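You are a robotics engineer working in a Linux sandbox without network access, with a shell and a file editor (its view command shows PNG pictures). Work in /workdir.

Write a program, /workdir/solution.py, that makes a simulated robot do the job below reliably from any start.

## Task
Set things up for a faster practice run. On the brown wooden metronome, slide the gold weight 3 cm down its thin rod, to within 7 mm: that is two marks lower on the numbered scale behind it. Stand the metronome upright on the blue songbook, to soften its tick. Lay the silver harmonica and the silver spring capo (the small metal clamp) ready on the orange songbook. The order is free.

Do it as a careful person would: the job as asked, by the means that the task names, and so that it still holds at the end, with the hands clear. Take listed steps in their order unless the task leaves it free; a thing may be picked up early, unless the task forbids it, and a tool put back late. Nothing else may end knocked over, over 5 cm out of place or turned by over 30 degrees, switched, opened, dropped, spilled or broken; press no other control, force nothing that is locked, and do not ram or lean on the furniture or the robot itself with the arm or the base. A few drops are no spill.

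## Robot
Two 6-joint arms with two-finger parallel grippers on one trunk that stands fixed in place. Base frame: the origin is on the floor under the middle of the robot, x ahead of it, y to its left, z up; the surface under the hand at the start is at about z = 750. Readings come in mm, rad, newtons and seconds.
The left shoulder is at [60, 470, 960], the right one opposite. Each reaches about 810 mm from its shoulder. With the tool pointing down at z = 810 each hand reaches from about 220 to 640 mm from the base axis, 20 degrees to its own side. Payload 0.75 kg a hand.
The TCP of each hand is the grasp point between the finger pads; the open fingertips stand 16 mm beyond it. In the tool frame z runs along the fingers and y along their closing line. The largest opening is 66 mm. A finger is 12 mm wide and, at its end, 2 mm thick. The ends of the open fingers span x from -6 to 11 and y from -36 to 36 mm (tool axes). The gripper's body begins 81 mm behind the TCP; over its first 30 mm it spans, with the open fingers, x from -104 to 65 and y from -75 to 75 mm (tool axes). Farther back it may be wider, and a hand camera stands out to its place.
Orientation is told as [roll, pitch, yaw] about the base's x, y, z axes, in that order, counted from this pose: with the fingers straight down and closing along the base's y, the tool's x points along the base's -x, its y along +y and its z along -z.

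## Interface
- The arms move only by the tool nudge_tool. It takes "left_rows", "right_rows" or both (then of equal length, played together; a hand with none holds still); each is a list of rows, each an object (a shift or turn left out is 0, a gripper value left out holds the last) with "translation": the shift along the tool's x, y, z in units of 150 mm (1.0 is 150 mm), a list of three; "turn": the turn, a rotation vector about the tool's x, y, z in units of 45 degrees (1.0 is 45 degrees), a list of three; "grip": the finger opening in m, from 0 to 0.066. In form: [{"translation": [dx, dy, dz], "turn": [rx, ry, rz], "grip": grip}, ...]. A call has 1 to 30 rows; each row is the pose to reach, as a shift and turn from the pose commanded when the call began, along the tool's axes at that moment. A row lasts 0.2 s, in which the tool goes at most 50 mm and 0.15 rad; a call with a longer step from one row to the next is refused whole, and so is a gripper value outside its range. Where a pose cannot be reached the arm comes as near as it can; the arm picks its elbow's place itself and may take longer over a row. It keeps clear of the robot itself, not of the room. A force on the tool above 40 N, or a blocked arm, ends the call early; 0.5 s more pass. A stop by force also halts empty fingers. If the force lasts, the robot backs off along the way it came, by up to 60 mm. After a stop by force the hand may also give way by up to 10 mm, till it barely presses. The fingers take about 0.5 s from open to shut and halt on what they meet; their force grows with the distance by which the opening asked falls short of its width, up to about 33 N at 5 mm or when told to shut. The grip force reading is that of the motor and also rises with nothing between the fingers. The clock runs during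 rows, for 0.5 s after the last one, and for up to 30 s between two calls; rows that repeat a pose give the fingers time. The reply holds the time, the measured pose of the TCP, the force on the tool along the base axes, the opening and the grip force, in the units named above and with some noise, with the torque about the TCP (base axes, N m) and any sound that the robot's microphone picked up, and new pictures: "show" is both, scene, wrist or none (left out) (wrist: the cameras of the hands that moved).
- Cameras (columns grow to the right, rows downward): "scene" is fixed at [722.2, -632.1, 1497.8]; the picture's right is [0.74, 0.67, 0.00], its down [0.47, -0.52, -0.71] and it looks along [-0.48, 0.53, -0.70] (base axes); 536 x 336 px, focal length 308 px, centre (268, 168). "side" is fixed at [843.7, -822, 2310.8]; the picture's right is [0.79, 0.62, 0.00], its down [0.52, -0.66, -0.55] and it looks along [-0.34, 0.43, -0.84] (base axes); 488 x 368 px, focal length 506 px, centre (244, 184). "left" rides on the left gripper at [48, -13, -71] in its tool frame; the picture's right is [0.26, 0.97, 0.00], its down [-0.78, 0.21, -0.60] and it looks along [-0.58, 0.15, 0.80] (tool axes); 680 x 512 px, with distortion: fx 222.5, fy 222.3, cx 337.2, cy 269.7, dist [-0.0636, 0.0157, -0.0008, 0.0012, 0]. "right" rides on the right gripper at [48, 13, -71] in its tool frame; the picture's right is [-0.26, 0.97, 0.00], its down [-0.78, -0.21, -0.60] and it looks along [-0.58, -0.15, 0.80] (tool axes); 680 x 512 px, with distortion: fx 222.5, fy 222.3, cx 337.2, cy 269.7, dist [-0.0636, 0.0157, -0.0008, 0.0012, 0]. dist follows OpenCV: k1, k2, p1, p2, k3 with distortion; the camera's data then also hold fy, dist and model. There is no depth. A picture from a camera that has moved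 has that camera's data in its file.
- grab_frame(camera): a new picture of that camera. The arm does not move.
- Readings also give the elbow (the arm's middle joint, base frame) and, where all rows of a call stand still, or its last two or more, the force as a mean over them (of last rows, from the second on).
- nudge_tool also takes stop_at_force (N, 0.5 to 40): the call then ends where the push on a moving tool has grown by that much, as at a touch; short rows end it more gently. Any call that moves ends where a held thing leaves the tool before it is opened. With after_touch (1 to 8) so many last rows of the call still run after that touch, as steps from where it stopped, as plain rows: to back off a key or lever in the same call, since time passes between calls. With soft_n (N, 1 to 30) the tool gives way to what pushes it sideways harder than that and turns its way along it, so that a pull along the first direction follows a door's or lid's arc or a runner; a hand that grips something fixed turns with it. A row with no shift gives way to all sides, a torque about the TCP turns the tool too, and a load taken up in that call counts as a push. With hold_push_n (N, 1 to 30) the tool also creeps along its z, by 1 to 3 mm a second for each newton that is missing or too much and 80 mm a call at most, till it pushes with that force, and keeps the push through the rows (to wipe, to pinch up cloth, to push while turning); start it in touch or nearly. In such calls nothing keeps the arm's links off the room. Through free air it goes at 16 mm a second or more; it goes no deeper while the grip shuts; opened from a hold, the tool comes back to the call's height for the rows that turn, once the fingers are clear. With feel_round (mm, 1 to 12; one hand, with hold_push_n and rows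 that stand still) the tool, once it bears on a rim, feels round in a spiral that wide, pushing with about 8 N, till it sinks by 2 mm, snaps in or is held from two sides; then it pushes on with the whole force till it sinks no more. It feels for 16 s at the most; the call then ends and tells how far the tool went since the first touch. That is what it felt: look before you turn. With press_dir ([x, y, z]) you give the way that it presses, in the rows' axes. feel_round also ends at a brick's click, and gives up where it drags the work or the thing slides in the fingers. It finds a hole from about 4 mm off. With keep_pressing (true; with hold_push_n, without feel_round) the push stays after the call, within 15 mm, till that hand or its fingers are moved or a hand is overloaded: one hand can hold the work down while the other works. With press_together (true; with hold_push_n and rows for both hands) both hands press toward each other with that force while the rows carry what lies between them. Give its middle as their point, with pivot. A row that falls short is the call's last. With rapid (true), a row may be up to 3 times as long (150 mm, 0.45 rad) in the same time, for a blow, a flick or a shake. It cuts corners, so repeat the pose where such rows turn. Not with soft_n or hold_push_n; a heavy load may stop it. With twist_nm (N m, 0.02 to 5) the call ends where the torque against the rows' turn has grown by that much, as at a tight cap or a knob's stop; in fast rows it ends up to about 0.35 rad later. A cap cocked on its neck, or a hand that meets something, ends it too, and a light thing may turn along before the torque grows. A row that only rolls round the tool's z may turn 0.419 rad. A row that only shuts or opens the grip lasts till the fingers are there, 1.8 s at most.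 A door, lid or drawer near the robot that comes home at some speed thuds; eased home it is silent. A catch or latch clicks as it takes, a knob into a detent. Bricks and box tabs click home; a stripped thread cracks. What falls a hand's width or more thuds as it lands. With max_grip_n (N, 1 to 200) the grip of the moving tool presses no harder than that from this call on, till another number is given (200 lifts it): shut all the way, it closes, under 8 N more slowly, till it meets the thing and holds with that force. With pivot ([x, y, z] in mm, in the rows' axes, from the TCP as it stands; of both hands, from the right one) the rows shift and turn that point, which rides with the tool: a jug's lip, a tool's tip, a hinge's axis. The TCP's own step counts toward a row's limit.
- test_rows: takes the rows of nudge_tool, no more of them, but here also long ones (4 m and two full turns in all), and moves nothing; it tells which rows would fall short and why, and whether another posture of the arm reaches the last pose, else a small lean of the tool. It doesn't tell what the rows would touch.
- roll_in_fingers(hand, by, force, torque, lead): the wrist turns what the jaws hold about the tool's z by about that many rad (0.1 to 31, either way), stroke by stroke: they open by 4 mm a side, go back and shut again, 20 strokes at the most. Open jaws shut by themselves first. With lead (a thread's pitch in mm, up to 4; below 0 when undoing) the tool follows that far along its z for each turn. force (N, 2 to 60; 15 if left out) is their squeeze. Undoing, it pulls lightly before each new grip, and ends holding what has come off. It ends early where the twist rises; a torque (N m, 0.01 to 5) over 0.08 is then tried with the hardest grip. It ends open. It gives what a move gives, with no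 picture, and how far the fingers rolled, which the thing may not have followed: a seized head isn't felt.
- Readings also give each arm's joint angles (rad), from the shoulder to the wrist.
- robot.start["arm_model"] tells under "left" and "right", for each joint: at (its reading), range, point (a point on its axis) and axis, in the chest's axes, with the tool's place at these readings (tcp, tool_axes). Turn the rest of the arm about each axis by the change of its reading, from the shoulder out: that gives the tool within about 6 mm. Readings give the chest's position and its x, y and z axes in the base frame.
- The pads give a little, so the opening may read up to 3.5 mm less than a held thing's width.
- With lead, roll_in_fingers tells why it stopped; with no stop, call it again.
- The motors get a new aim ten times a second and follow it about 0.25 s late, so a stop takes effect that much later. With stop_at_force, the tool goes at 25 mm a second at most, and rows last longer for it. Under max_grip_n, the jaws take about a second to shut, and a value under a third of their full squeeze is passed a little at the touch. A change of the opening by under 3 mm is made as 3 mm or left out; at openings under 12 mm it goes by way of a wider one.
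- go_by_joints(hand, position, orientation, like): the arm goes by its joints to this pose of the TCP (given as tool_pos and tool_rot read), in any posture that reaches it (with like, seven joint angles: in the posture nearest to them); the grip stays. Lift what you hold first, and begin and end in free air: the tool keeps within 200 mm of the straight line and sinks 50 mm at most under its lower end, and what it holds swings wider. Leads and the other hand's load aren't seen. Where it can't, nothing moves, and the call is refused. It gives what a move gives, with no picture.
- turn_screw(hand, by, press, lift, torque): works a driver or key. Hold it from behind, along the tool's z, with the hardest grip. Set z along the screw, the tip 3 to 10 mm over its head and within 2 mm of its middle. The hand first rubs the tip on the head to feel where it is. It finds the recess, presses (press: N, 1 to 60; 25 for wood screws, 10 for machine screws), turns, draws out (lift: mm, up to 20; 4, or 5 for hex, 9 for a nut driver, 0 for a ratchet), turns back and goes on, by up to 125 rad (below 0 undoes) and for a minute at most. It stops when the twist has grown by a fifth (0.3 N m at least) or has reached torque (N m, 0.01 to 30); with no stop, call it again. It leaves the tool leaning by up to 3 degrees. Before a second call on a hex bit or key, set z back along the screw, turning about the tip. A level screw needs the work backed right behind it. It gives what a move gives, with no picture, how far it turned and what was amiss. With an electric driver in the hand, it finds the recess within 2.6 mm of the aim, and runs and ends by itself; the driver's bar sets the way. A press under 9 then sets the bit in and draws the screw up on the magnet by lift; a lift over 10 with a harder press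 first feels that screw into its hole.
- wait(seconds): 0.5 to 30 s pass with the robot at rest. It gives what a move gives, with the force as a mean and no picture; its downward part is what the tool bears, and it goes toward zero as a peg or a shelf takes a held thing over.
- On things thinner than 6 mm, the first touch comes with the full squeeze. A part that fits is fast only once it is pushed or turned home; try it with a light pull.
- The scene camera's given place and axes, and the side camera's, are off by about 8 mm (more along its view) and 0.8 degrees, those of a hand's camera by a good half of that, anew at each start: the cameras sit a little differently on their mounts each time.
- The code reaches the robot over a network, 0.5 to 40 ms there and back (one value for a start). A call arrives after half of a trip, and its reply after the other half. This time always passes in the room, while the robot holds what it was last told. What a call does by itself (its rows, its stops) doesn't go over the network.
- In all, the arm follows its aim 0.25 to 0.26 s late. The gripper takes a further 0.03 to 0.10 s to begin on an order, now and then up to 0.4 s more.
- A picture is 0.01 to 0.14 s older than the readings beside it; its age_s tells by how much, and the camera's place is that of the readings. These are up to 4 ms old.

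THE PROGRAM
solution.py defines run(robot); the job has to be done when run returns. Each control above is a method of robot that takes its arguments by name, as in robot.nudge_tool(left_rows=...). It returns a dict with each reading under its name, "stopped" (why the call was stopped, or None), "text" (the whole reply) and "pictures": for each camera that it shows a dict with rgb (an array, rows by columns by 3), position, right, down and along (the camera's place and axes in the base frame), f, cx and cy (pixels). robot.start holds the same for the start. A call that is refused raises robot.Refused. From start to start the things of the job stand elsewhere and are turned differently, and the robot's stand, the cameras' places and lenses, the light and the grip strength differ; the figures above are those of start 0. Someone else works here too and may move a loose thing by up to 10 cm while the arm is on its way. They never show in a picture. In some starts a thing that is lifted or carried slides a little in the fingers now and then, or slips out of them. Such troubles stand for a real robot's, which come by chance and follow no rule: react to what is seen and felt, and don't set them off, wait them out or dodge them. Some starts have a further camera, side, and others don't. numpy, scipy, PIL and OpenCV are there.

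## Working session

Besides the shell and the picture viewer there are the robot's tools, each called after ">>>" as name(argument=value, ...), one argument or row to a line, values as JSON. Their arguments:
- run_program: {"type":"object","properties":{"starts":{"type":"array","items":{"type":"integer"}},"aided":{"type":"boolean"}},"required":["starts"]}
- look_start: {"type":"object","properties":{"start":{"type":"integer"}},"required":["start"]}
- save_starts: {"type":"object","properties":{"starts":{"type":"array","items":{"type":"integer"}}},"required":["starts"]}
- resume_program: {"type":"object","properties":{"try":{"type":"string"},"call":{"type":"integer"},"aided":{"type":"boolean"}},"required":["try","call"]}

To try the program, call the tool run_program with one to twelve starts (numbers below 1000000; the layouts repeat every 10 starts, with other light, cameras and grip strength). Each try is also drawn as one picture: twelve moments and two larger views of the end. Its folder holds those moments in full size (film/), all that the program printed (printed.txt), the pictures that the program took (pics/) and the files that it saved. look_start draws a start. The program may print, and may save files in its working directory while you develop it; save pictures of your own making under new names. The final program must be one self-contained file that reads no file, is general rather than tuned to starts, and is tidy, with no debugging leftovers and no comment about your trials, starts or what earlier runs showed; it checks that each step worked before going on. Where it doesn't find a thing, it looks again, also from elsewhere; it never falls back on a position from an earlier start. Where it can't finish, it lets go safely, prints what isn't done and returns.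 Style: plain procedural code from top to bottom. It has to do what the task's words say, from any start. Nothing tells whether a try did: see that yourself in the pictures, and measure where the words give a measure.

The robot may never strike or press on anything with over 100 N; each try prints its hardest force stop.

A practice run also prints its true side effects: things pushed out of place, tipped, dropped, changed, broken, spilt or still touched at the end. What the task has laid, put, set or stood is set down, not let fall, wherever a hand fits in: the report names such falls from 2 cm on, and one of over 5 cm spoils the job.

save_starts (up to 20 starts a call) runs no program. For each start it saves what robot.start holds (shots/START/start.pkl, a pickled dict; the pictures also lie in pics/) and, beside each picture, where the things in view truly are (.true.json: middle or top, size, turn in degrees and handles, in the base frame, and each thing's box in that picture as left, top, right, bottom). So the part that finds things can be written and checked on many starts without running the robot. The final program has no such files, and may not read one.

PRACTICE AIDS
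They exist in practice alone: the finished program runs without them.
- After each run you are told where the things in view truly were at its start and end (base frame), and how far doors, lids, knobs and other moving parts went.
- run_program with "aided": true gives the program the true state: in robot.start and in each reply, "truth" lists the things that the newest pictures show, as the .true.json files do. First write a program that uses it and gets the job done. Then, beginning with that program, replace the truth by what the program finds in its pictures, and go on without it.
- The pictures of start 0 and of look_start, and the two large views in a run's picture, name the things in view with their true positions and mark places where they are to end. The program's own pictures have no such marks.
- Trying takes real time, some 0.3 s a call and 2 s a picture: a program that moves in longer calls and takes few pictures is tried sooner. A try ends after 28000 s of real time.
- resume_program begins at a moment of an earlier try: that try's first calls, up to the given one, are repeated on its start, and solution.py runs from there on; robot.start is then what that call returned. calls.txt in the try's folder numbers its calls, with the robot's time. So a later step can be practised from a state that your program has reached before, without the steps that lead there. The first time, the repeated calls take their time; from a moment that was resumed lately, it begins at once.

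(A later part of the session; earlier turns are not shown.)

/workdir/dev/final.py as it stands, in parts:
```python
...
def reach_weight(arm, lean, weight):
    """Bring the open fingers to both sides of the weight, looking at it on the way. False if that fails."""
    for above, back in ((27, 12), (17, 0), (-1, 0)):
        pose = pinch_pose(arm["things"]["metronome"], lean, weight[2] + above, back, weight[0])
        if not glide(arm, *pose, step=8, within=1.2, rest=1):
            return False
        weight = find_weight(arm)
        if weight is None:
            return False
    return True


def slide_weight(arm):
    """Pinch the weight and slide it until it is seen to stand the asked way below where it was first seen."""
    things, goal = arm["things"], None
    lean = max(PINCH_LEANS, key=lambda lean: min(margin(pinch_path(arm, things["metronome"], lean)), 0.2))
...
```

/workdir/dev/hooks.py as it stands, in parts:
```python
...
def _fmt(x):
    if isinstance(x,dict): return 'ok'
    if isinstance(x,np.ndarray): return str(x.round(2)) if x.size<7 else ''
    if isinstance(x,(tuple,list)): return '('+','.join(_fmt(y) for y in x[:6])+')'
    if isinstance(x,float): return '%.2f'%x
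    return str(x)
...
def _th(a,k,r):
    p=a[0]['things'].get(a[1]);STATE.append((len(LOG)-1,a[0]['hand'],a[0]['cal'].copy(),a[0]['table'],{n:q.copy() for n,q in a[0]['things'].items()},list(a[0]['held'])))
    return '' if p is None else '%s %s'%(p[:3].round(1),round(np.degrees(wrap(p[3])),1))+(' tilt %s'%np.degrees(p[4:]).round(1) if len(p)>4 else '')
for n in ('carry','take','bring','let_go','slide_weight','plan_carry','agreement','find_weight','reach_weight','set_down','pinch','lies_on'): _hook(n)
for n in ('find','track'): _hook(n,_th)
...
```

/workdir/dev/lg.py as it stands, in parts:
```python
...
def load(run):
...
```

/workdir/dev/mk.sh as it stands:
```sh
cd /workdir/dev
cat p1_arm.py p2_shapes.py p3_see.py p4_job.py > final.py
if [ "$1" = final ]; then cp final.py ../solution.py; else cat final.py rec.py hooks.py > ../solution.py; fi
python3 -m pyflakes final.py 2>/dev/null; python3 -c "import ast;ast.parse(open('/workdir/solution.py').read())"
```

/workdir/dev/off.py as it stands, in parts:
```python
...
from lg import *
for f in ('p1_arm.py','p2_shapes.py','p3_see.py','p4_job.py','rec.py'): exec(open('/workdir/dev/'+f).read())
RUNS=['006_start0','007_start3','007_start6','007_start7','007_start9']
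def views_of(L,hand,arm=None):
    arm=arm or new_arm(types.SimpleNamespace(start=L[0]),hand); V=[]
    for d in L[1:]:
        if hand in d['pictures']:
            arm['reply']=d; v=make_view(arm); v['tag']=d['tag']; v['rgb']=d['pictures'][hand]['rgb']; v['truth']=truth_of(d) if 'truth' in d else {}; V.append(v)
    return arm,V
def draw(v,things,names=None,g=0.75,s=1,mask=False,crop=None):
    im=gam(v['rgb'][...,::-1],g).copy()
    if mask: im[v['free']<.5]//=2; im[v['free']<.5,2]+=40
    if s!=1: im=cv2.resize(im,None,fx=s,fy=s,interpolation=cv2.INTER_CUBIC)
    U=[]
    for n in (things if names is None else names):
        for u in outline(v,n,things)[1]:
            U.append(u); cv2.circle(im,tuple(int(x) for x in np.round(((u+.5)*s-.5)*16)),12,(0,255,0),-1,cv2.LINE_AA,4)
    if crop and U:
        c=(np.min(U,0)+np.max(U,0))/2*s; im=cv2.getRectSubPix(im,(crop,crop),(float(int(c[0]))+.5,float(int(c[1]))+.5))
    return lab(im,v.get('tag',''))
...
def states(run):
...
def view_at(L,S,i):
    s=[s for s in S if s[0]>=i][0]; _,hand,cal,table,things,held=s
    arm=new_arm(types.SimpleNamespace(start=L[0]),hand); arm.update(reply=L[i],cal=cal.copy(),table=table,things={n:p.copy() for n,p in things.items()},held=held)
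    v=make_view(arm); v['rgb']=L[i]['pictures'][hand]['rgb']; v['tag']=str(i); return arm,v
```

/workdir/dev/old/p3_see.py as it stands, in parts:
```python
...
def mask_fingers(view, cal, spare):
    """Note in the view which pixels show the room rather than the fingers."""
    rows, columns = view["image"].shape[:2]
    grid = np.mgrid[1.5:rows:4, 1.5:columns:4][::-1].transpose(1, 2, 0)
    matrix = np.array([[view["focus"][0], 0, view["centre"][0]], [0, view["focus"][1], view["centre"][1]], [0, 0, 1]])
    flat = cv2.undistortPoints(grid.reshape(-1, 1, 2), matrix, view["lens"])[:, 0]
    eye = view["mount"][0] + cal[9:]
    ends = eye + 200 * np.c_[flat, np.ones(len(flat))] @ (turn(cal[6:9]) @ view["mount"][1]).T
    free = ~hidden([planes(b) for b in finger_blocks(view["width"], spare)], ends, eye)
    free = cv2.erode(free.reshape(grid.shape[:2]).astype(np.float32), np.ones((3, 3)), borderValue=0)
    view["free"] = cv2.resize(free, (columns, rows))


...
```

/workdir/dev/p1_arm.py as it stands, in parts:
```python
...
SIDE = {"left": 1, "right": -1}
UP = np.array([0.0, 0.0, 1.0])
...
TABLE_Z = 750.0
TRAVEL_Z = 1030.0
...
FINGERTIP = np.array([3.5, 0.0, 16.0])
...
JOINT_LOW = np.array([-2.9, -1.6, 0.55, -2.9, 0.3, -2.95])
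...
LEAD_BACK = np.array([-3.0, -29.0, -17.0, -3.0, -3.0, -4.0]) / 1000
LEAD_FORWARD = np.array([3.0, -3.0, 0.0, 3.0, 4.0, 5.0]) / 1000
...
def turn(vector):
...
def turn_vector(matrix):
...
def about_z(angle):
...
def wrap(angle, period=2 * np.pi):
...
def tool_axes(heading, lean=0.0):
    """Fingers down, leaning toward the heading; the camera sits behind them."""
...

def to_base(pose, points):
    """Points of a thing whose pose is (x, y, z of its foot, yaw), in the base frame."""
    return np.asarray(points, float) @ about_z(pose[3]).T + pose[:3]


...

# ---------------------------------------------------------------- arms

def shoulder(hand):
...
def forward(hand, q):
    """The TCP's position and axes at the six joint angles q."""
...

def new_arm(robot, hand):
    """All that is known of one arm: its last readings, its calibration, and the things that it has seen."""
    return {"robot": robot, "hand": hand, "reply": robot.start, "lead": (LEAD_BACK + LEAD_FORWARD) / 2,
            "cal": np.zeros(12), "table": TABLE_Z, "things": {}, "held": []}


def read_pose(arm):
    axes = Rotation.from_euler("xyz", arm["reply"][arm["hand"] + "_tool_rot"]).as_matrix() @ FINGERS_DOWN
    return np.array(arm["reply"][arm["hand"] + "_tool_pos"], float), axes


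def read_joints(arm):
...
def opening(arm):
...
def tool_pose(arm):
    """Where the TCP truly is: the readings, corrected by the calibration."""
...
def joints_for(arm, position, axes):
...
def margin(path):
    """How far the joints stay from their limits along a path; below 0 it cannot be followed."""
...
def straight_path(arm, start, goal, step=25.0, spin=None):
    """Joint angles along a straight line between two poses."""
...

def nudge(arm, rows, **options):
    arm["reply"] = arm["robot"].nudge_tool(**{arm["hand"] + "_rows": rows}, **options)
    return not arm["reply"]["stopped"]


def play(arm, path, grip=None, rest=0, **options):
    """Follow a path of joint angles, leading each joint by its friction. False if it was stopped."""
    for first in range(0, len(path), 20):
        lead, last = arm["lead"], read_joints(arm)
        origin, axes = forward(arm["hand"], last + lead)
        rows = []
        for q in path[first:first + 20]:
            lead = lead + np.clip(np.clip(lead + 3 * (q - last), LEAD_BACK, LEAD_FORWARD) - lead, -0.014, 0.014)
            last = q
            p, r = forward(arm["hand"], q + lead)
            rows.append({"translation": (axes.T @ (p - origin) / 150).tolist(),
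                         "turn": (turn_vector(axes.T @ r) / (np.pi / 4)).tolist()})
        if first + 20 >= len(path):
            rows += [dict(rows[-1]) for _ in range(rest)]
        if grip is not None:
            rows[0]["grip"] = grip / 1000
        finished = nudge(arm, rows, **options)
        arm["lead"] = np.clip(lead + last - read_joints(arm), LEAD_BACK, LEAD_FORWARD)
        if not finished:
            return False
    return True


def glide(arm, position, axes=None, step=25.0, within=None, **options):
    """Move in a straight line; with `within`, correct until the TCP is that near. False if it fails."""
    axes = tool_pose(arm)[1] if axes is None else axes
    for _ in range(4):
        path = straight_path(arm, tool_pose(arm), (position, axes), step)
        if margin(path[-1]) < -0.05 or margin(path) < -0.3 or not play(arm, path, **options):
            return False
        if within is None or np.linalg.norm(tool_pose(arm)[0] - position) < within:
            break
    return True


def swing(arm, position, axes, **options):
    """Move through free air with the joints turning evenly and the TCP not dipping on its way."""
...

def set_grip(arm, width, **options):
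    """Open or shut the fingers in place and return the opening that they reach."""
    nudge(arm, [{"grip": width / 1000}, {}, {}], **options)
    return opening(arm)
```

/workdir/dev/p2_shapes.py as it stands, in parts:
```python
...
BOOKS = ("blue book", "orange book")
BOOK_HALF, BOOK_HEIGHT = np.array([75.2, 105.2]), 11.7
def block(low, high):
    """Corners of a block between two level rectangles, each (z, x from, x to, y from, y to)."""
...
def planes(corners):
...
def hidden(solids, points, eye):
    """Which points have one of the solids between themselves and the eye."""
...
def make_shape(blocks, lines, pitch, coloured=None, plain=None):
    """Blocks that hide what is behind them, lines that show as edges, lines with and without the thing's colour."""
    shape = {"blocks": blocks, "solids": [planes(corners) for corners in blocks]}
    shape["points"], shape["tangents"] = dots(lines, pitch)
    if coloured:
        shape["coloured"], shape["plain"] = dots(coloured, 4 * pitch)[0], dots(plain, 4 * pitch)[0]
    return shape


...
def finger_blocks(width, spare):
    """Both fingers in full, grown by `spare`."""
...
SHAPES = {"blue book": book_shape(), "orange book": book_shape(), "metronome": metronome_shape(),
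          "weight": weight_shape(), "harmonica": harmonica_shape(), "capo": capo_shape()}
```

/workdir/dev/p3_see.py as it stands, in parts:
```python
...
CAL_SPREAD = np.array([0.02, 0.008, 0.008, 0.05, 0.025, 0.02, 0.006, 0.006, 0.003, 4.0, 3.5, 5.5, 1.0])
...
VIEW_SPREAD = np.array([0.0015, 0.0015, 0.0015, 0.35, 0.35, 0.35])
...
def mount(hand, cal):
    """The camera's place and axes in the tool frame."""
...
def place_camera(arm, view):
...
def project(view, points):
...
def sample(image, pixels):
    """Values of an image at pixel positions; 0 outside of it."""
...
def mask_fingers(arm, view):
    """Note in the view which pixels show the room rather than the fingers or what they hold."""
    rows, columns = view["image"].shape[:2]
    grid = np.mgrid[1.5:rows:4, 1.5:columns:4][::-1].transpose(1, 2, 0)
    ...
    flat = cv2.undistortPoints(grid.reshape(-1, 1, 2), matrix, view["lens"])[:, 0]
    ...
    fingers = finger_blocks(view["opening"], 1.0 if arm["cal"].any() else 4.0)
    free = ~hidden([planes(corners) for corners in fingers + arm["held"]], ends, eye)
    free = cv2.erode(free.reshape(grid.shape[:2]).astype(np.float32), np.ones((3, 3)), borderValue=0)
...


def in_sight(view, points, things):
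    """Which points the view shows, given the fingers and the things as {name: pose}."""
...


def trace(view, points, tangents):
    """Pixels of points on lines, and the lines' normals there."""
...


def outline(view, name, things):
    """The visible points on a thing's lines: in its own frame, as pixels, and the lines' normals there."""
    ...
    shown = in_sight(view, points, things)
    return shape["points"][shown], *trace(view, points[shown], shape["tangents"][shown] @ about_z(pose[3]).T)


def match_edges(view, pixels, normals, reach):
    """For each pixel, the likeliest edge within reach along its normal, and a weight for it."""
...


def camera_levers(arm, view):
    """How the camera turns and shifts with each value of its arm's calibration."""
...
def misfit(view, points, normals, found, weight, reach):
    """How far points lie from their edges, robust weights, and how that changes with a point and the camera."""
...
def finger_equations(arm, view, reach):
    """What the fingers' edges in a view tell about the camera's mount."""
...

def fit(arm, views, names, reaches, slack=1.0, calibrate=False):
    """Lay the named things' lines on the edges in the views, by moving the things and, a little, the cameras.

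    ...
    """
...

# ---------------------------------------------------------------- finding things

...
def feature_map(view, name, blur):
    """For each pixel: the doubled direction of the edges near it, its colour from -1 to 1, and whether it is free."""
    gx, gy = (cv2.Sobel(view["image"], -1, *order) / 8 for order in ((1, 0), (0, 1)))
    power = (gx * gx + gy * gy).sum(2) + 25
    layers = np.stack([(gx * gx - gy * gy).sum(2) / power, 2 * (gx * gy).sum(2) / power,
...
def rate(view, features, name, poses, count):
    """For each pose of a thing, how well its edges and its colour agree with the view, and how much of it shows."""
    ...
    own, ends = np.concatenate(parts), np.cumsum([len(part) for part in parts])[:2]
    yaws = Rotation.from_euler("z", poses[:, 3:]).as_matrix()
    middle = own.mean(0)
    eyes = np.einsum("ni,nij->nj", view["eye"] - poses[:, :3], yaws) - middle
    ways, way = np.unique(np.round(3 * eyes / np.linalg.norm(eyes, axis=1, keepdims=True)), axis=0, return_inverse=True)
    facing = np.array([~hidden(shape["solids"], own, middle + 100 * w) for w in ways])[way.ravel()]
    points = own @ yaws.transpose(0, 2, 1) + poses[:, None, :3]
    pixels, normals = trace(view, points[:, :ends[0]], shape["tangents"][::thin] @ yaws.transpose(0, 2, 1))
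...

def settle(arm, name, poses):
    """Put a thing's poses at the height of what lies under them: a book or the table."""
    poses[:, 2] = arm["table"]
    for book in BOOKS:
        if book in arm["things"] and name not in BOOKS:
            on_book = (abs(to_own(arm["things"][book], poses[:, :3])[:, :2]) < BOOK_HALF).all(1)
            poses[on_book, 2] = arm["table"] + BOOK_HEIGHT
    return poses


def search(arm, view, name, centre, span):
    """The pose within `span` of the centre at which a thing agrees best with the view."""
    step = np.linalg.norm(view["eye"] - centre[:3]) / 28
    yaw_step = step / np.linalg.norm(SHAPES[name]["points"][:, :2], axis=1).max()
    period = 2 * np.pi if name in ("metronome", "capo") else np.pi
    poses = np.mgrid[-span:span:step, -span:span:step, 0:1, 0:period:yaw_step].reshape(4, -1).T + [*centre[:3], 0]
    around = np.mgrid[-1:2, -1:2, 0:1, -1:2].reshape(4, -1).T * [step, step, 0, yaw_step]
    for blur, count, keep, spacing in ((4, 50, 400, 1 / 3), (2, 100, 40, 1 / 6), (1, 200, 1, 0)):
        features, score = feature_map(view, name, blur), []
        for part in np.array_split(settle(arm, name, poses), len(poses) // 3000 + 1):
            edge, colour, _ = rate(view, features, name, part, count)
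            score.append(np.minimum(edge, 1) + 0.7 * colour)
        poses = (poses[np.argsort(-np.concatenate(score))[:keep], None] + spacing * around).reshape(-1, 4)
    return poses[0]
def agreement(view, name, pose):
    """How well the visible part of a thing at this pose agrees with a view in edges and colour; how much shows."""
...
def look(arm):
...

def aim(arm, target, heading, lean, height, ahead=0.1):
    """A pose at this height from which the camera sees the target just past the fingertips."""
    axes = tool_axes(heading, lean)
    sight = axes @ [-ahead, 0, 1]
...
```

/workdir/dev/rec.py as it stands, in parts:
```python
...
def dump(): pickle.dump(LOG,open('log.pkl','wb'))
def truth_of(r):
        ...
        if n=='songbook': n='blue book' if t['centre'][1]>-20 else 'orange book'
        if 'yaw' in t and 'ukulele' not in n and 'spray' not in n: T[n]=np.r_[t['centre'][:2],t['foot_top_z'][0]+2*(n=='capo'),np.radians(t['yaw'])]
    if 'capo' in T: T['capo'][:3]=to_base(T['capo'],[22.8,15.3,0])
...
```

```bash
cd /workdir/dev; mkdir -p v1; cp p?_*.py hooks.py rec.py off.py v1/; python3 - <<'E'
def sub(s,a,b,n=1):
    assert s.count(a)>=1,a
    return s.replace(a,b) if n==0 else s.replace(a,b,n)
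s=open('p1_arm.py').read()
a=s.index('def to_base(');b=s.index('# ---------------------------------------------------------------- arms')
s=s[:a]+'''def attitude(pose):
    """The axes of a thing whose pose is (x, y, z of its foot, yaw, pitch, roll), or of many."""
    return Rotation.from_euler("ZYX", pose[..., 3:]).as_matrix()


def to_base(pose, points):
    return np.asarray(points, float) @ attitude(pose).T + pose[:3]


def to_own(pose, points):
    return (np.asarray(points, float) - pose[:3]) @ attitude(pose)


'''+s[b:]
a=s.index('def new_arm(');b=s.index('def read_pose(')
s=s[:a]+'''def new_arm(robot, hand, things):
    """All that is known of one arm: its last readings and command, its calibration, and the things' poses."""
    arm = {"robot": robot, "hand": hand, "reply": robot.start, "cal": np.zeros(12), "table": TABLE_Z, "things": things}
    arm["command"] = read_joints(arm) + (LEAD_BACK + LEAD_FORWARD) / 2
    return arm


'''+s[b:]
a=s.index('def nudge(');b=s.index('def glide(')
s=s[:a]+'''def nudge(arm, rows, **options):
    """Send rows to the arm. False if they were refused or stopped."""
    try:
        arm["reply"] = arm["robot"].nudge_tool(**{arm["hand"] + "_rows": rows}, **options)
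    except arm["robot"].Refused:
        return False
    if arm["reply"]["stopped"]:
        arm["command"] = read_joints(arm)
    return not arm["reply"]["stopped"]


def play(arm, path, grip=None, rest=0, touch=False, **options):
    """Follow a path of joint angles, leading each joint by its friction. False if it was stopped.

    What the arm lags beyond that is put down to sag and made up by the next move, unless it may be in `touch`.
    """
    for first in range(0, len(path), 20):
        last = read_joints(arm)
        lead = arm["command"] - last
        origin, axes = forward(arm["hand"], arm["command"])
        rows = []
        for q in path[first:first + 20]:
            lead = lead + np.clip(np.clip(lead + 3 * (q - last), LEAD_BACK, LEAD_FORWARD) - lead, -0.014, 0.014)
            last = q
            p, r = forward(arm["hand"], q + lead)
            rows.append({"translation": (axes.T @ (p - origin) / 150).tolist(),
                         "turn": (turn_vector(axes.T @ r) / (np.pi / 4)).tolist()})
        if first + 20 >= len(path):
            rows += [dict(rows[-1]) for _ in range(rest)]
        if grip is not None:
            rows[0]["grip"] = grip / 1000
        if not nudge(arm, rows, **options):
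            return False
        reached = read_joints(arm)
        arm["command"] = last + lead if touch else np.clip(last + lead, reached + LEAD_BACK, reached + LEAD_FORWARD)
    return True


'''+s[b:]
a=s.index('def set_grip(')
s=s[:a]+'''def set_grip(arm, width, **options):
    """Open or shut the fingers in place and return the opening that they reach."""
    for _ in range(3):
        if nudge(arm, [{"grip": width / 1000}, {}, {}], **options):
            break
    return opening(arm)
'''
open('p1_arm.py','w').write(s)

s=open('p2_shapes.py').read()
s=sub(s,'''    shape = {"blocks": blocks, "solids": [planes(corners) for corners in blocks]}''','''    shape = {"solids": [planes(corners) for corners in blocks]}''')
open('p2_shapes.py','w').write(s)

s=open('p3_see.py').read()
s=sub(s,'rather than the fingers or what they hold.','rather than the fingers.')
s=sub(s,'fingers + arm["held"]]','fingers]')
s=sub(s,'@ about_z(pose[3]).T)','@ attitude(pose).T)')
a=s.index('def fit(');b=s.index('# ---------------------------------------------------------------- finding things')
s=s[:a]+'''def fit(arm, views, name, reaches, calibrate=False):
    """Lay a thing's lines on the edges in the views, by moving the thing and, a little, the cameras.

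    With `calibrate` the arm's calibration and the table's height are fitted along with them.
    """
    things = arm["things"]
    tilt = 0.05 if name == "metronome" and things[name][4:].any() else 0.0
    spread = np.r_[CAL_SPREAD * calibrate, 30, 30, 0.3, tilt, tilt, np.tile(VIEW_SPREAD, len(views))]
    for reach in reaches:
        matches = []
        for v, view in enumerate(views):
            place_camera(arm, view)
            own, pixels, normals = outline(view, name, things[name])
            if len(own) > 5:
                matches.append((v, own, normals, *match_edges(view, pixels, normals, reach)))
        for _ in range(3):
            pose = things[name]
            equations = [finger_equations(arm, view, 2 * reach) for view in views if calibrate and reach < 5]
            for v, own, *match in matches:
                points = to_base(pose, own)
                error, weight, by_point, by_camera = misfit(views[v], points, *match, reach)
                by_cal = by_camera @ (camera_levers(arm, views[v]) if calibrate else np.zeros((6, 12)))
                by_turn = np.cross(points - pose[:3], by_point) @ about_z(pose[3])[:, ::-1]
                rows = np.c_[by_cal, by_point[:, 2], by_point[:, :2], by_turn, by_camera]
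                equations.append((np.r_[np.arange(18), 18 + 6 * v + np.arange(6)], rows, error, weight))
            drift = np.r_[arm["cal"], arm["table"] - TABLE_Z, np.zeros(5), np.ravel([view["slack"] for view in views])]
            normal, pull = np.eye(len(spread)), -drift / np.where(spread > 0, spread, np.inf)
            for columns, rows, error, weight in equations:
                rows = rows * spread[columns]
                normal[np.ix_(columns, columns)] += rows.T @ (rows * weight[:, None])
                pull[columns] += rows.T @ (weight * error)
            step = spread * np.linalg.solve(normal, pull)
            arm["cal"], arm["table"] = arm["cal"] + step[:12], arm["table"] + step[12]
            things[name] = pose + step[[13, 14, 12, 15, 16, 17]]
            for view, change in zip(views, step[18:].reshape(-1, 6)):
                view["slack"] = view["slack"] + change
                place_camera(arm, view)


'''+s[b:]
a=s.index('def in_sight(');b=s.index('def trace(')
s=s[:a]+s[b:]
a=s.index('def outline(');b=s.index('def match_edges(')
s=s[:a]+'''def outline(view, name, pose):
    """The visible points on a thing's lines: in its own frame, as pixels, and the lines' normals there."""
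    shape = SHAPES[name]
    pixels, normals = trace(view, to_base(pose, shape["points"]), shape["tangents"] @ attitude(pose).T)
    shown = (sample(view["free"], pixels) > 0.5) & ~hidden(shape["solids"], shape["points"], to_own(pose, view["eye"]))
    return shape["points"][shown], pixels[shown], normals[shown]


'''+s[b:]
s=sub(s,'''(cv2.Sobel(view["image"], -1, *order) / 8 for order in ((1, 0), (0, 1)))
    power = (gx * gx + gy * gy).sum(2) + 25''','''(cv2.Sobel(np.sqrt(view["image"] + 5), -1, *order) for order in ((1, 0), (0, 1)))
    power = (gx * gx + gy * gy).sum(2) + 1.3''')
s=sub(s,'''    yaws = Rotation.from_euler("z", poses[:, 3:]).as_matrix()''','''    axes = attitude(poses)''')
s=sub(s,'poses[:, :3], yaws)','poses[:, :3], axes)'); s=sub(s,'yaws.transpose','axes.transpose',0)
a=s.index('def settle(');b=s.index('def search(')
s=s[:a]+'''def settle(arm, name, poses):
    """Lay a thing's poses on what is under them: the table, a book, or, aslant, the table and a book's edge."""
    poses[:, 2], poses[:, 4:] = arm["table"], 0
    points, axes = SHAPES[name]["points"], attitude(poses)
    foot = points[points[:, 2] < points[:, 2].min() + 1][::3]
    middle = foot.mean(0)
    for book in [arm["things"][book] for book in BOOKS if book in arm["things"] and name not in BOOKS]:
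        over = to_own(book, poses[:, :3] + axes @ middle)
        way = np.c_[np.clip(over[:, :2], -BOOK_HALF, BOOK_HALF) - over[:, :2], np.zeros(len(poses))]
        gap = np.linalg.norm(way, axis=1)
        way = np.einsum("ni,nij->nj", way @ attitude(book).T, axes) / (gap[:, None] + 1e-9)
        reach = way @ (foot - middle).T
        slope = (gap < reach.max(1)) * BOOK_HEIGHT / (gap - reach.min(1) + 1e-9)
        poses[:, 2] += np.where(gap > 0, slope * (-reach.min(1) - way @ middle), BOOK_HEIGHT)
        poses[:, 4:] += slope[:, None] * way[:, :2] * [-1, 1]
    poses[:, 2] = np.minimum(poses[:, 2], arm["table"] + 1.5 * BOOK_HEIGHT)
    return poses


'''+s[b:]
s=sub(s,'''    poses = np.mgrid[-span:span:step, -span:span:step, 0:1, 0:period:yaw_step].reshape(4, -1).T + [*centre[:3], 0]
    around = np.mgrid[-1:2, -1:2, 0:1, -1:2].reshape(4, -1).T * [step, step, 0, yaw_step]
''','''    poses = np.mgrid[-span:span:step, -span:span:step, :1, :period:yaw_step, :1, :1].reshape(6, -1).T
    poses[:, :2] += centre[:2]
    around = np.mgrid[-1:2, -1:2, :1, -1:2, :1, :1].reshape(6, -1).T * [step, step, 0, yaw_step, 0, 0]
''')
s=sub(s,'spacing * around).reshape(-1, 4)','spacing * around).reshape(-1, 6)')
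open('p3_see.py','w').write(s)
E
cat > p4_job.py <<'E'


# The least sum of edge and colour agreement at which a thing counts as found.
CONVINCING = {"blue book": 1.35, "orange book": 1.35, "metronome": 1.2, "harmonica": 1.45, "capo": 1.35, "weight": 1.1}
# Places to look from: the shift of the point looked at, outward and to the arm's side, and the hand's heading.
LOOKOUTS = ((0, 0, 0.0), (100, 0, -0.6), (-70, 0, 0.5), (0, 120, -1.4), (0, -120, 1.2))
# Headings and leans from which an arm looks at a book to calibrate itself.
CAL_LOOKS = np.radians([(-20, 10), (-45, 30), (-80, 15), (-100, 35), (-50, 42), (0, 30), (40, 5), (90, -10), (-140, -5)])


def within_reach(arm, position, axes):
    """The position, moved level toward the shoulder until the arm no longer has to overstretch."""
    inward = (shoulder(arm["hand"]) - position) * [1, 1, 0]
    for _ in range(30):
        if joints_for(arm, position, axes)[2] > JOINT_LOW[2]:
            break
        position = position + 10 * inward / np.linalg.norm(inward)
    return position


def travel(arm, position, axes, **options):
    """Rise above the things and go over there, or as near as the arm reaches. False if it cannot."""
    here, turned = tool_pose(arm)
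    if here[2] < TRAVEL_Z - 15 and not glide(arm, within_reach(arm, np.r_[here[:2], TRAVEL_Z], turned), step=30):
        return False
    return swing(arm, within_reach(arm, position, axes), axes, **options)


def park(arm):
    return travel(arm, np.array([300.0, 450.0 * SIDE[arm["hand"]], TRAVEL_Z + 30]), tool_axes(0))


def look_at(arm, target, heading, lean, height=TRAVEL_Z):
    """A view from above with the target just past the fingertips, or None if the arm cannot get there."""
    axes = tool_axes(heading, lean)
    sight = axes @ [-0.1, 0, 1]
    position = target[:3] - axes @ mount(arm["hand"], arm["cal"])[0]
    position = position + sight * (height - position[2]) / sight[2]
    return look(arm) if travel(arm, position, axes, grip=30, rest=1) else None


def find(arm, name):
    """Look for a thing: where it was last seen, then over this arm's part of the table, from several places."""
    side, tall = SIDE[arm["hand"]], name == "metronome"
    region = np.array([420.0, side * (100 if name in BOOKS else 330), arm["table"]])
    tries = [(region, 230, lookout) for lookout in LOOKOUTS]
    if name in arm["things"]:
        tries = [(arm["things"][name][:3], 140, lookout) for lookout in LOOKOUTS[:3]] + tries
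    for centre, span, (outward, sideways, heading) in tries:
        view = look_at(arm, centre + [outward, side * sideways, 90 * tall], side * heading, 0.1, TRAVEL_Z + 30 * tall)
        if view is None:
            continue
        pose = search(arm, view, name, centre, span)
        edge, colour, shown = agreement(view, name, pose)
        if edge + colour > CONVINCING[name] and shown > 0.6:
            arm["things"][name] = pose
            fit(arm, [view], name, (3, 2))
            return True
    return False


def track(arm, name):
    """Look at a thing from where the hand is and refine its pose. The view, or None if it is not where it was."""
    view, before = look(arm), arm["things"][name]
    fit(arm, [view], name, (9, 6, 4, 3, 2))
    pose = arm["things"][name]
    if agreement(view, name, pose)[0] > 0.4 and np.linalg.norm(pose[:2] - before[:2]) < 12:
        return view
    arm["things"][name] = before
    return None


def calibrate(arm, book):
    """Learn the arm's joint offsets and its camera's mount from views of a book and of the fingers."""
    for _ in range(3):
        arm.update(cal=np.zeros(12), table=TABLE_Z)
        if not find(arm, book):
            return False
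        pose, views = arm["things"][book], []
        for heading, lean in CAL_LOOKS:
            view = look_at(arm, pose, SIDE[arm["hand"]] * heading, lean)
            if view is not None:
                seen = search(arm, view, book, pose, 75)
                seen[3] = pose[3] + wrap(seen[3] - pose[3], np.pi)
                shift = to_base(pose, to_own(seen, view["eye"])) - view["eye"]
                view["slack"] = np.r_[0, 0, pose[3] - seen[3], shift]
                if agreement(view, book, seen)[0] > 0.4 and abs(view["slack"][2]) < 0.25:
                    views.append(view)
        for reaches in ((8, 8, 6, 6), (6, 4, 4, 3, 2), (3, 2, 2)):
            if len(views) < 7:
                break
            fit(arm, views, book, reaches, calibrate=True)
            strain = [abs(view["slack"] / VIEW_SPREAD).max() for view in views]
            if max(strain) > 5:
                views.pop(np.argmax(strain))
            for view in views:
                view["slack"] = np.zeros(6)
                mask_fingers(arm, view)
        else:
            if max(strain) <= 5 and np.median([agreement(view, book, arm["things"][book])[0] for view in views]) > 0.8:
                return True
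    return False


# ---------------------------------------------------------------- the weight

SLIDE = 30.0
ROD_Y, PINCH_Y = -29.0, -27.5
PINCH_LEANS = np.radians([55, 45, 65])
PINCH_OPENING, WEIGHT_WIDTH = 34.0, 17.0


def pinch_pose(pose, lean, height, back=0.0, aside=0.0):
    """The pose of the TCP with the fingertips beside the metronome's rod at this height, or `back` from there."""
    axes = tool_axes(pose[3] + np.pi / 2, lean)
    return to_base(pose, [aside, PINCH_Y - back, height]) - axes @ FINGERTIP, axes


def pinch_ease(arm, pose, lean):
    """How far the joints stay from their limits on the way to the weight of a metronome at this pose."""
    return margin([joints_for(arm, *pinch_pose(pose, lean, height, back))
                   for height, back in ((270, 60), (185, 40), (145, 0), (105, 0))])


def find_weight(arm):
    """Look at the metronome's front. The middle of the weight in the metronome's frame, or None."""
    view = track(arm, "metronome")
    if view is None:
        return None
    pose = arm["things"]["metronome"]
    own = np.mgrid[-14:14.1:0.5, ROD_Y:ROD_Y + 1, 85:175:0.5].reshape(3, -1).T
    poses = np.c_[to_base(pose, own), np.tile(pose[3:], (len(own), 1))]
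    edge, colour, _ = rate(view, feature_map(view, "weight", 1), "weight", poses, 100)
    best = np.argmax(edge + 0.7 * colour)
    return own[best] if edge[best] + colour[best] > CONVINCING["weight"] else None


def pinch(arm, lean, weight):
    """Bring the fingers to both sides of the weight, looking at it on the way, and shut them gently on it."""
    seen = weight
    for above, back in ((27, 12), (17, 0), (-1, 0)):
        pose = pinch_pose(arm["things"]["metronome"], lean, weight[2] + above, back, seen[0])
        seen = find_weight(arm) if glide(arm, *pose, step=8, within=1.2, rest=1) else None
        if seen is None or abs(seen[2] - weight[2]) > 4:
            return False
    return abs(set_grip(arm, 0, max_grip_n=12) - WEIGHT_WIDTH) < 4


def slide_weight(arm, goal):
    """Slide the weight to its goal on the rod, which is set when the weight is first taken hold of.

    Returns that goal and whether the weight was last seen at it.
    """
    things, there = arm["things"], False
    lean = max(PINCH_LEANS, key=lambda lean: min(pinch_ease(arm, things["metronome"], lean), 0.2))
    if pinch_ease(arm, things["metronome"], lean) < 0:
        return goal, False
    if not travel(arm, *pinch_pose(things["metronome"], lean, 270, 60), grip=PINCH_OPENING):
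        return goal, False
    for _ in range(4):
        facing = glide(arm, *pinch_pose(things["metronome"], lean, 185, 40), step=8, rest=1)
        weight = find_weight(arm) if facing else None
        there = weight is not None and goal is not None and abs(weight[2] - goal) < 3
        if weight is None or there:
            break
        if pinch(arm, lean, weight):
            goal = weight[2] - SLIDE if goal is None else goal
            glide(arm, tool_pose(arm)[0] + (goal - weight[2]) * UP, step=3, within=2, rest=1)
        set_grip(arm, PINCH_OPENING)
        position, axes = tool_pose(arm)
        glide(arm, position - 35 * axes[:, 2], step=8)
    glide(arm, *pinch_pose(things["metronome"], lean, 270, 60))
    return goal, there


# ---------------------------------------------------------------- carrying

# Ways to take a thing, in its own frame: where the fingertips go, the hand's heading, the thing's width there,
# and how little that way is liked.
GRIPS = {"harmonica": [((0, 0, 4), 0, 27, 0), ((22, 0, 4), 0, 27, 1), ((-22, 0, 4), 0, 27, 1), ((0, 0, 12), 0, 27, 3)],
         "capo": [((-22, 2.5, 0.5), 0, 26, 0), ((7, -33, 0.5), 1.75, 8, 3)],
         "metronome": [((0, -1, 165), np.pi / 2, 48, 0)]}
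GRIP_LEANS = np.radians([0, 12, -12, 24, -24, 34, -34])
# How much wider than the thing the fingers open.
GRIP_ROOM = 18.0
# Things are carried this low over the table so that they take no harm if they slip out.
CARRY_HEIGHT = 36.0
# How much narrower the metronome gets per mm of its height.
TAPER = 0.39
HAND_BODY = block((-260, -115, 105, -90, 90), (-70, -115, 105, -90, 90))


def grips_for(name):
    """All grips on a thing: the TCP's pose in the thing's frame, the widths shut and open, how little it is liked."""
    grips = []
    for point, heading, width, cost in GRIPS[name]:
        for flip in (0, np.pi):
            for lean in GRIP_LEANS:
                axes = tool_axes(heading + flip, lean)
                grips.append({"position": point + 5 * abs(np.sin(lean)) * UP - axes @ FINGERTIP, "axes": axes,
                              "width": width, "open": width + GRIP_ROOM, "cost": cost + 2 * abs(lean)})
    return grips


def grip_pose(pose, grip, above=0.0):
    return to_base(pose, grip["position"]) + above * UP, attitude(pose) @ grip["axes"]


def points_of_others(arm, name, among=SHAPES):
    things = arm["things"]
    return np.concatenate([np.zeros((0, 3))] + [to_base(things[other], SHAPES[other]["points"])
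                                                for other in things if other != name and other in among])


def hand_clear(others, grip, position, axes):
    """Whether the hand can come down to this pose and shut without meeting any of the other points."""
    blocks = finger_blocks(grip["open"], 2) + finger_blocks(grip["width"] + 6, 2) + [HAND_BODY]
    others = (others - position - 4 * UP) @ axes
    return not hidden([planes(corners) for corners in blocks], others, -9999 * UP @ axes).any()


def gap_to_others(arm, name, pose):
    """How near a thing at this pose comes to the other things that are to be carried, seen from above."""
    own, others = to_base(pose, SHAPES[name]["points"])[::2, :2], points_of_others(arm, name, GRIPS)[::2, :2]
    return np.linalg.norm(own[:, None] - others, axis=2).min(initial=99)


def well_placed(arm, name, pose, book, spare=0.0):
    """Whether a thing lies wholly on the book, apart from the others, and the metronome with its weight in reach."""
    foot = to_own(arm["things"][book], to_base(pose, SHAPES[name]["points"]))
    if (abs(foot[:, :2]) > BOOK_HALF - spare).any() or gap_to_others(arm, name, pose) < 3 + spare:
        return False
    return name != "metronome" or max(pinch_ease(arm, pose, lean) for lean in PINCH_LEANS) > spare / 100


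def places(arm, name, book):
    """Poses on the book at which a thing would be well placed, each with how little it is liked."""
    points, under, options = SHAPES[name]["points"], arm["things"][book], []
    middle = (points.min(0) + points.max(0)) / 2 * [1, 1, 0]
    tall = name == "metronome"
    for along in (0,) if tall else (-40, 40, -58, 58, -80, 80):
        for yaw in np.radians([0, 90, 180, 270]):
            for skew in (0, -0.15, 0.15) if tall else (0,):
                pose = np.r_[to_base(under, [0, along, BOOK_HEIGHT]), under[3] + yaw + skew, 0, 0]
                pose[:3] = to_base(pose, -middle)
                if not well_placed(arm, name, pose, book, 7):
                    continue
                if tall:
                    cost = abs(skew) + 4 * max(0.3 - max(pinch_ease(arm, pose, lean) for lean in PINCH_LEANS), 0)
                else:
                    cost = abs(along) / 40 + 2 * abs(np.sin(yaw)) + max(25 - gap_to_others(arm, name, pose), 0) / 10
                options.append((pose, cost))
    return options


def carry_path(arm, start, goal, step):
    """Joint angles for carrying from one pose to another, turning the way that the wrist can, or None."""
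    (p0, r0), (p1, r1) = start, goal
    spin = turn_vector(r1 @ r0.T)
    bend = (p0 + p1) / 2 - [abs(p1[0] - p0[0]) / 4, 0, 0]
    for spin in (spin, spin * (1 - 2 * np.pi / (np.linalg.norm(spin) + 1e-9))):
        midway = bend, turn(spin / 2) @ r0
        path = np.r_[straight_path(arm, start, midway, step, spin / 2), straight_path(arm, midway, goal, step, spin / 2)]
        if margin(np.r_[[joints_for(arm, *start)], path]) > -0.02:
            return path
    return None


def carry_pose(arm, pose, grip):
    """The pose of the TCP that holds a thing level at the carrying height over this pose."""
    return grip_pose(np.r_[pose[:2], arm["table"] + CARRY_HEIGHT, pose[3], 0, 0], grip)


def plan_carry(arm, name, book, grips):
    """Of these grips and the free places on the book, the pair that suits the arm best, or None."""
    pose, others, plans = arm["things"][name], points_of_others(arm, name), []
    goals = places(arm, name, book)
    for grip in [grip for grip in grips if hand_clear(others, grip, *grip_pose(pose, grip))]:
        for goal, cost in goals:
            ends = np.array([joints_for(arm, *grip_pose(end, grip, above)) for end in (pose, goal) for above in (0, 70)])
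            ease = min(margin(joints) for joints in ends)
            if ease > 0:
                cost += grip["cost"] + 4 * max(0.2 - ease, 0) + 0.1 * abs(ends[0] - ends[2]).max()
                plans.append((cost, grip, goal))
    for _, grip, goal in sorted(plans, key=lambda plan: plan[0]):
        path = carry_path(arm, carry_pose(arm, pose, grip), carry_pose(arm, goal, grip), 40)
        if path is not None and hand_clear(others, grip, *grip_pose(goal, grip)) and all(
                hand_clear(others, grip, *forward(arm["hand"], joints + arm["cal"][:6])) for joints in path):
            return grip, goal
    return None


def holding(arm, grip):
    squeezing = arm["reply"][arm["hand"] + "_gripper_force"] > 8
    return squeezing and 0.65 * grip["width"] < opening(arm) < grip["width"] + 6


def take(arm, name, grip):
    """Come down on a thing, looking at it all the way, and shut the fingers on it."""
    things = arm["things"]
    position, axes = grip_pose(things[name], grip)
    if not travel(arm, np.r_[position[:2], TRAVEL_Z], axes, grip=grip["open"]):
        return False
    for above, within in ((80, None), (58 if name == "metronome" else 28, 2.5), (6, 1.5)):
        position, axes = grip_pose(things[name], grip, above)
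        if not (glide(arm, position, axes, step=20 if within is None else 8, within=within, rest=1) and track(arm, name)):
            return False
    position, axes = grip_pose(things[name], grip)
    if np.linalg.norm((position - tool_pose(arm)[0])[:2]) > 7:
        return False
    glide(arm, position, axes, step=2, rest=1, touch=True)
    set_grip(arm, 0, max_grip_n=200)
    return holding(arm, grip)


def move_held(arm, name, grip, goal):
    """Lift what the fingers hold, carry it low and set it down: at the goal, or where the way is barred."""
    first_width = opening(arm)

    def sunk():
        return max(first_width - opening(arm), 0) / TAPER * (name == "metronome")

    position, axes = carry_pose(arm, goal, grip)
    going = glide(arm, *carry_pose(arm, arm["things"][name], grip), step=6, within=3)
    for _ in range(30):
        if not holding(arm, grip):
            return
        here = tool_pose(arm)
        path = carry_path(arm, (np.r_[here[0][:2], position[2] + sunk()], here[1]), (position + sunk() * UP, axes), 12)
        going = going and path is not None and play(arm, path[:6])
        if not going or len(path) <= 6:
            break
    if holding(arm, grip):
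        position, axes = grip_pose(goal, grip, sunk())
        if not going:
            position[:2], axes = tool_pose(arm)[0][:2], tool_pose(arm)[1]
        glide(arm, position + 8 * UP, axes, step=5, within=3)
        glide(arm, position - UP, axes, step=3, rest=1, touch=True)


def carry(arm, name, book, grips):
    """Try once to move a thing onto the book, ending with the fingers clear. False if there is no way to."""
    plan = plan_carry(arm, name, book, grips)
    if plan is None:
        return False
    grip, goal = plan
    grip["cost"] += 0.5
    if take(arm, name, grip):
        move_held(arm, name, grip, goal)
        arm["things"][name][:2] = tool_pose(arm)[0][:2]
    set_grip(arm, grip["open"])
    if tool_pose(arm)[0][2] < TRAVEL_Z - 40:
        glide(arm, tool_pose(arm)[0] + 65 * UP, step=12)
    return True


def bring(arm, names, book):
    """Carry things onto a book until all are seen to be well placed there. Returns those that are not."""
    grips = {name: grips_for(name) for name in names}
    for attempts_left in range(10, -1, -1):
        if not find(arm, book):
            return list(names)
        seen = [name for name in names if find(arm, name)]
        placed = [name for name in seen if well_placed(arm, name, arm["things"][name], book)]
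        astray = sorted(set(seen) - set(placed), reverse=attempts_left % 2)
        if not (attempts_left and any(carry(arm, name, book, grips[name]) for name in astray)):
            return [name for name in names if name not in placed]


# ---------------------------------------------------------------- the job

def run(robot):
    things = {}
    left, right = new_arm(robot, "left", things), new_arm(robot, "right", things)
    small, tall = ["capo", "harmonica"], ["metronome"]
    off_orange, off_blue, goal, slid = small, tall, None, False

    park(left)
    right_ready = calibrate(right, "orange book")
    if right_ready:
        bring(right, small, "orange book")
    park(right)

    if calibrate(left, "blue book"):
        off_blue = bring(left, tall, "blue book")
        for _ in range(3):
            if slid or "metronome" not in things:
                break
            goal, slid = slide_weight(left, goal)
            off_blue = bring(left, tall, "blue book")
    park(left)

    if right_ready:
        off_orange = bring(right, small, "orange book")
        park(right)

    undone = [f"the {name} is not seen on the orange songbook" for name in off_orange]
    undone += [f"the {name} is not seen on the blue songbook" for name in off_blue]
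    undone += [] if slid else ["the weight is not seen two marks lower"]
    print("Not done: " + "; ".join(undone) + "." if undone else "Done.")
E
python3 - <<'E'
s=open('/workdir/dev/p3_see.py').read()
s=s[:s.index('\n\ndef aim(')]
open('/workdir/dev/p3_see.py','w').write(s)
s=open('/workdir/dev/hooks.py').read()
s=s.replace(",list(a[0]['held'])))",",[]))")
s=s.replace("'' if p is None else '%s %s'%(p[:3].round(1),round(np.degrees(wrap(p[3])),1))+(' tilt %s'%np.degrees(p[4:]).round(1) if len(p)>4 else '')","'' if p is None else '%s %s'%(p[:3].round(1),round(np.degrees(wrap(p[3])),1))+(' tilt %s'%np.degrees(p[4:]).round(1) if p[4:].any() else '')")
s=s.replace("'find_weight','reach_weight','set_down','pinch','lies_on'","'find_weight','move_held','pinch'")
s=s.replace("if isinstance(x,dict): return 'ok'","if isinstance(x,dict): return 'ok' if 'cost' not in x else 'grip%s w%d c%.1f'%(x['position'].round(),x['width'],x['cost'])")
open('/workdir/dev/hooks.py','w').write(s)
s=open('/workdir/dev/rec.py').read()
s=s.replace("np.radians(t['yaw'])]","np.radians(t['yaw']),0,0]")
open('/workdir/dev/rec.py','w').write(s)
s=open('/workdir/dev/off.py').read()
s=s.replace("start=L[0]),hand)","start=L[0]),hand,{})").replace("outline(v,n,things)","outline(v,n,things[n])").replace("things={n:p.copy() for","things={n:np.r_[p,0,0][:6] for")
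open('/workdir/dev/off.py','w').write(s)
E
sh mk.sh; tail -5 p3_see.py
```

```text
def look(arm):
    nudge(arm, [{}], show="wrist")
    return make_view(arm)
```

```bash
cd /workdir/dev; cat > ed.py <<'E'
def sub(s,a,b):
    assert s.count(a)==1,(s.count(a),a)
    return s.replace(a,b)
def between(s,a,b,new):
    i=s.index(a);j=s.index(b,i) if b else len(s); return s[:i]+new+s[j:]
def rd(f): return open('/workdir/dev/'+f).read()
def wr(f,s): open('/workdir/dev/'+f,'w').write(s)
E
python3 - <<'E'
from ed import *
s=rd('p3_see.py')
s=between(s,'def settle(','def search(','''def settle(arm, name, poses):
    """Lay a thing's poses on what is under them: the table, a book, or, aslant, the table and a book's edge."""
    poses[:, 2], poses[:, 4:] = arm["table"], 0
    points, axes, highest = SHAPES[name]["points"], attitude(poses), np.zeros(len(poses))
    foot = points[points[:, 2] < points[:, 2].min() + 1][::3] * [1, 1, 0]
    middle = foot.mean(0)
    for book in [arm["things"][book] for book in BOOKS if book in arm["things"] and name not in BOOKS]:
        over = to_own(book, poses[:, :3] + axes @ middle)[:, :2]
        way = np.einsum("ni,nij->nj", (np.clip(over, -BOOK_HALF, BOOK_HALF) - over) @ attitude(book).T[:2], axes)
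        gap = np.linalg.norm(way, axis=1)
        way /= gap[:, None] + 1e-9
        reach = way @ (foot - middle).T
        slope = (gap < reach.max(1)) * BOOK_HEIGHT / (gap - reach.min(1) + 1e-9)
        height = np.where(gap > 0, -slope * reach.min(1), BOOK_HEIGHT)
        on, highest = height > highest, np.maximum(height, highest)
        poses[on, 2] = arm["table"] + (height - slope * (way @ middle))[on]
        poses[on, 4:] = (slope[:, None] * way[:, :2] * [-1, 1])[on]
    return poses


''')
wr('p3_see.py',s)
s=rd('p1_arm.py')
s=sub(s,'def attitude(pose):','''def upright(axes):
    """The tool's axes with the same heading and no lean."""
    return tool_axes(np.arctan2(-axes[0, 1], axes[1, 1]))


def attitude(pose):''')
wr('p1_arm.py',s)
s=rd('p4_job.py')
s=between(s,'    here, turned = tool_pose(arm)','def park','''    here, turned = tool_pose(arm)
    above = within_reach(arm, np.r_[here[:2], TRAVEL_Z], upright(turned))
    if here[2] < TRAVEL_Z - 10 and not glide(arm, above, upright(turned), step=28):
        return False
    return swing(arm, within_reach(arm, position, axes), axes, **options)


''')
s=sub(s,'''    region = np.array([420.0, side * (100 if name in BOOKS else 330), arm["table"]])
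    tries = [(region, 230, lookout) for lookout in LOOKOUTS]
    if name in arm["things"]:
        tries = [(arm["things"][name][:3], 140, lookout) for lookout in LOOKOUTS[:3]] + tries
''','''    regions = [np.array([420.0, side * y, arm["table"]]) for y in ((100, 330) if name in BOOKS else (330, 100))]
    tries = [(region, 230, lookout) for region in regions for lookout in LOOKOUTS]
    if name in arm["things"]:
        last = arm["things"].pop(name)[:3]
        tries = [(last, 140, lookout) for lookout in LOOKOUTS[:3]] + tries
''')
s=sub(s,'TRAVEL_Z], axes, grip=grip["open"])','TRAVEL_Z], upright(axes), grip=grip["open"])')
s=sub(s,'''    if tool_pose(arm)[0][2] < TRAVEL_Z - 40:
        glide(arm, tool_pose(arm)[0] + 65 * UP, step=12)
''','''    glide(arm, tool_pose(arm)[0] + 65 * UP, step=12)
''')
s=sub(s,'''        there = weight is not None and goal is not None and abs(weight[2] - goal) < 3
        if weight is None or there:
            break
        if pinch(arm, lean, weight):
            goal = weight[2] - SLIDE if goal is None else goal
''','''        if weight is None:
            break
        goal = weight[2] - SLIDE if goal is None else goal
        there = abs(weight[2] - goal) < 3
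        if there:
            break
        if pinch(arm, lean, weight):
''')
s=sub(s,'which is set when the weight is first taken hold of.','which is set when the weight is first seen.')
wr('p4_job.py',s)
E
sh mk.sh
cat > t18.py <<'E'
from off import *
runs=sys.argv[1:]
res=[]
for run in runs:
    L,S=states(run); prev=0; seen=set()
    for i,hand,cal,table,things,held in S:
        tag=L[i]['tag']
        if hand not in L[i]['pictures'] or not cal.any(): continue
        if tag=='track metronome' and 'metronome' in things:
            arm,v=view_at(L,S,i); m=arm['things']['metronome']; fit(arm,[v],'metronome',(3,2))
            e=to_own(m,v['eye'])
            if e[1]<-60 and e[2]<290:
                own=np.mgrid[-14:14.1:1,-29:-28,85:175:1].reshape(3,-1).T
                poses=np.c_[to_base(m,own),np.tile(m[3:],(len(own),1))]
                ed,c,sh=rate(v,feature_map(v,'weight',1),'weight',poses,100); k=np.argmax(ed+.7*c); far=abs(own[:,2]-own[k,2])>12
                res.append((run,i,'weight',1,ed[k],c[k],1)); k=np.argmax((ed+.7*c)*far); res.append((run,i,'weight',0,ed[k],c[k],1))
        if not tag.startswith('find'): continue
        name=tag[5:]
        if name not in things: continue
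        key=(name,tuple(np.round(things[name][:2]/30)),len(things))
        if key in seen: continue
        seen.add(key)
        arm,v=view_at(L,S,i); p=arm['things'][name]
        q=search(arm,v,name,p,140); d=np.linalg.norm(q[:2]-p[:2]); dy=abs(wrap(q[3]-p[3],2*np.pi if name in('capo','metronome') else np.pi))
        if d>8 or dy>0.15: print('DIFF',run,i,name,p,q)
        res.append((run,i,name,1,*agreement(v,name,q)))
        # false: hide the true one
        w=dict(v); w['free']=v['free'].copy(); hull=cv2.convexHull(project(v,to_base(p,SHAPES[name]['points'])).astype(np.int32))
        cv2.fillConvexPoly(w['free'],hull,0); cv2.polylines(w['free'],[hull],True,0,7)
        q=search(arm,w,name,p,230); res.append((run,i,name,0,*agreement(w,name,q)))
pickle.dump(res,open('res_%s.pkl'%runs[0],'wb'))
E
(python3 t18.py 008_start0 009_start{1,2,3,4} & python3 t18.py 009_start{5,6,7,8,9}; wait) ; cat > t19.py <<'E'
import pickle,glob,numpy as np
R=sum([pickle.load(open(f,'rb')) for f in glob.glob('res_*.pkl')],[])
for n in sorted({r[2] for r in R}):
    T=sorted([r for r in R if r[2]==n and r[3]],key=lambda r:r[4]+r[5]);F=sorted([r for r in R if r[2]==n and not r[3] and r[6]>.6],key=lambda r:-r[4]-r[5])
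    f=lambda r:'%s/%d(%.2f %.2f %.2f)'%(r[0][-1],r[1],*r[4:])
    print(n,len(T),'true',*map(f,T[:4]),'\n     false',*map(f,F[:4]))
E
python3 t19.py
```

```text
blue book 20 true 1/128(0.86 0.55 1.00) 3/132(0.88 0.55 1.00) 6/125(0.90 0.56 0.97) 0/126(0.91 0.55 1.00) 
     false 0/126(1.07 -0.02 0.76) 0/102(1.08 -0.04 0.76) 7/133(1.09 -0.05 0.80) 5/105(1.09 -0.05 0.68)
capo 30 true 2/81(0.88 0.89 1.00) 6/51(0.87 0.91 1.00) 8/54(0.86 0.91 1.00) 3/53(0.84 0.94 1.00) 
     false 9/60(0.60 0.33 1.00) 8/32(0.60 0.22 1.00) 8/54(0.45 0.34 1.00) 8/26(0.63 0.14 1.00)
harmonica 22 true 1/80(0.76 0.92 1.00) 9/87(0.83 0.91 1.00) 0/28(0.77 0.97 1.00) 7/79(0.82 0.97 1.00) 
     false 2/107(0.77 0.52 0.60) 1/80(0.68 0.48 1.00) 4/32(0.63 0.50 0.68) 6/79(0.61 0.49 1.00)
metronome 17 true 7/136(0.70 0.67 1.00) 0/131(0.85 0.53 1.00) 9/140(0.69 0.74 0.92) 8/106(0.69 0.76 1.00) 
     false 6/128(0.43 0.35 0.90) 3/113(0.20 0.54 0.75) 7/136(0.26 0.44 0.98) 9/140(0.39 0.30 0.91)
orange book 10 true 6/29(1.02 0.93 0.98) 0/30(1.02 0.94 1.00) 2/30(1.02 0.94 1.00) 3/30(1.02 0.95 1.00) 
     false 7/29(1.05 -0.02 0.60) 9/30(1.07 -0.05 0.77) 8/30(1.07 -0.08 0.72) 1/30(1.06 -0.09 0.94)
weight 52 true 7/144(0.54 0.66 1.00) 7/147(0.54 0.67 1.00) 0/115(0.59 0.64 1.00) 7/139(0.53 0.77 1.00) 
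     false 6/113(0.40 0.95 1.00) 0/115(0.35 0.59 1.00) 7/152(0.49 0.22 1.00) 5/191(0.66 -0.02 1.00)
```

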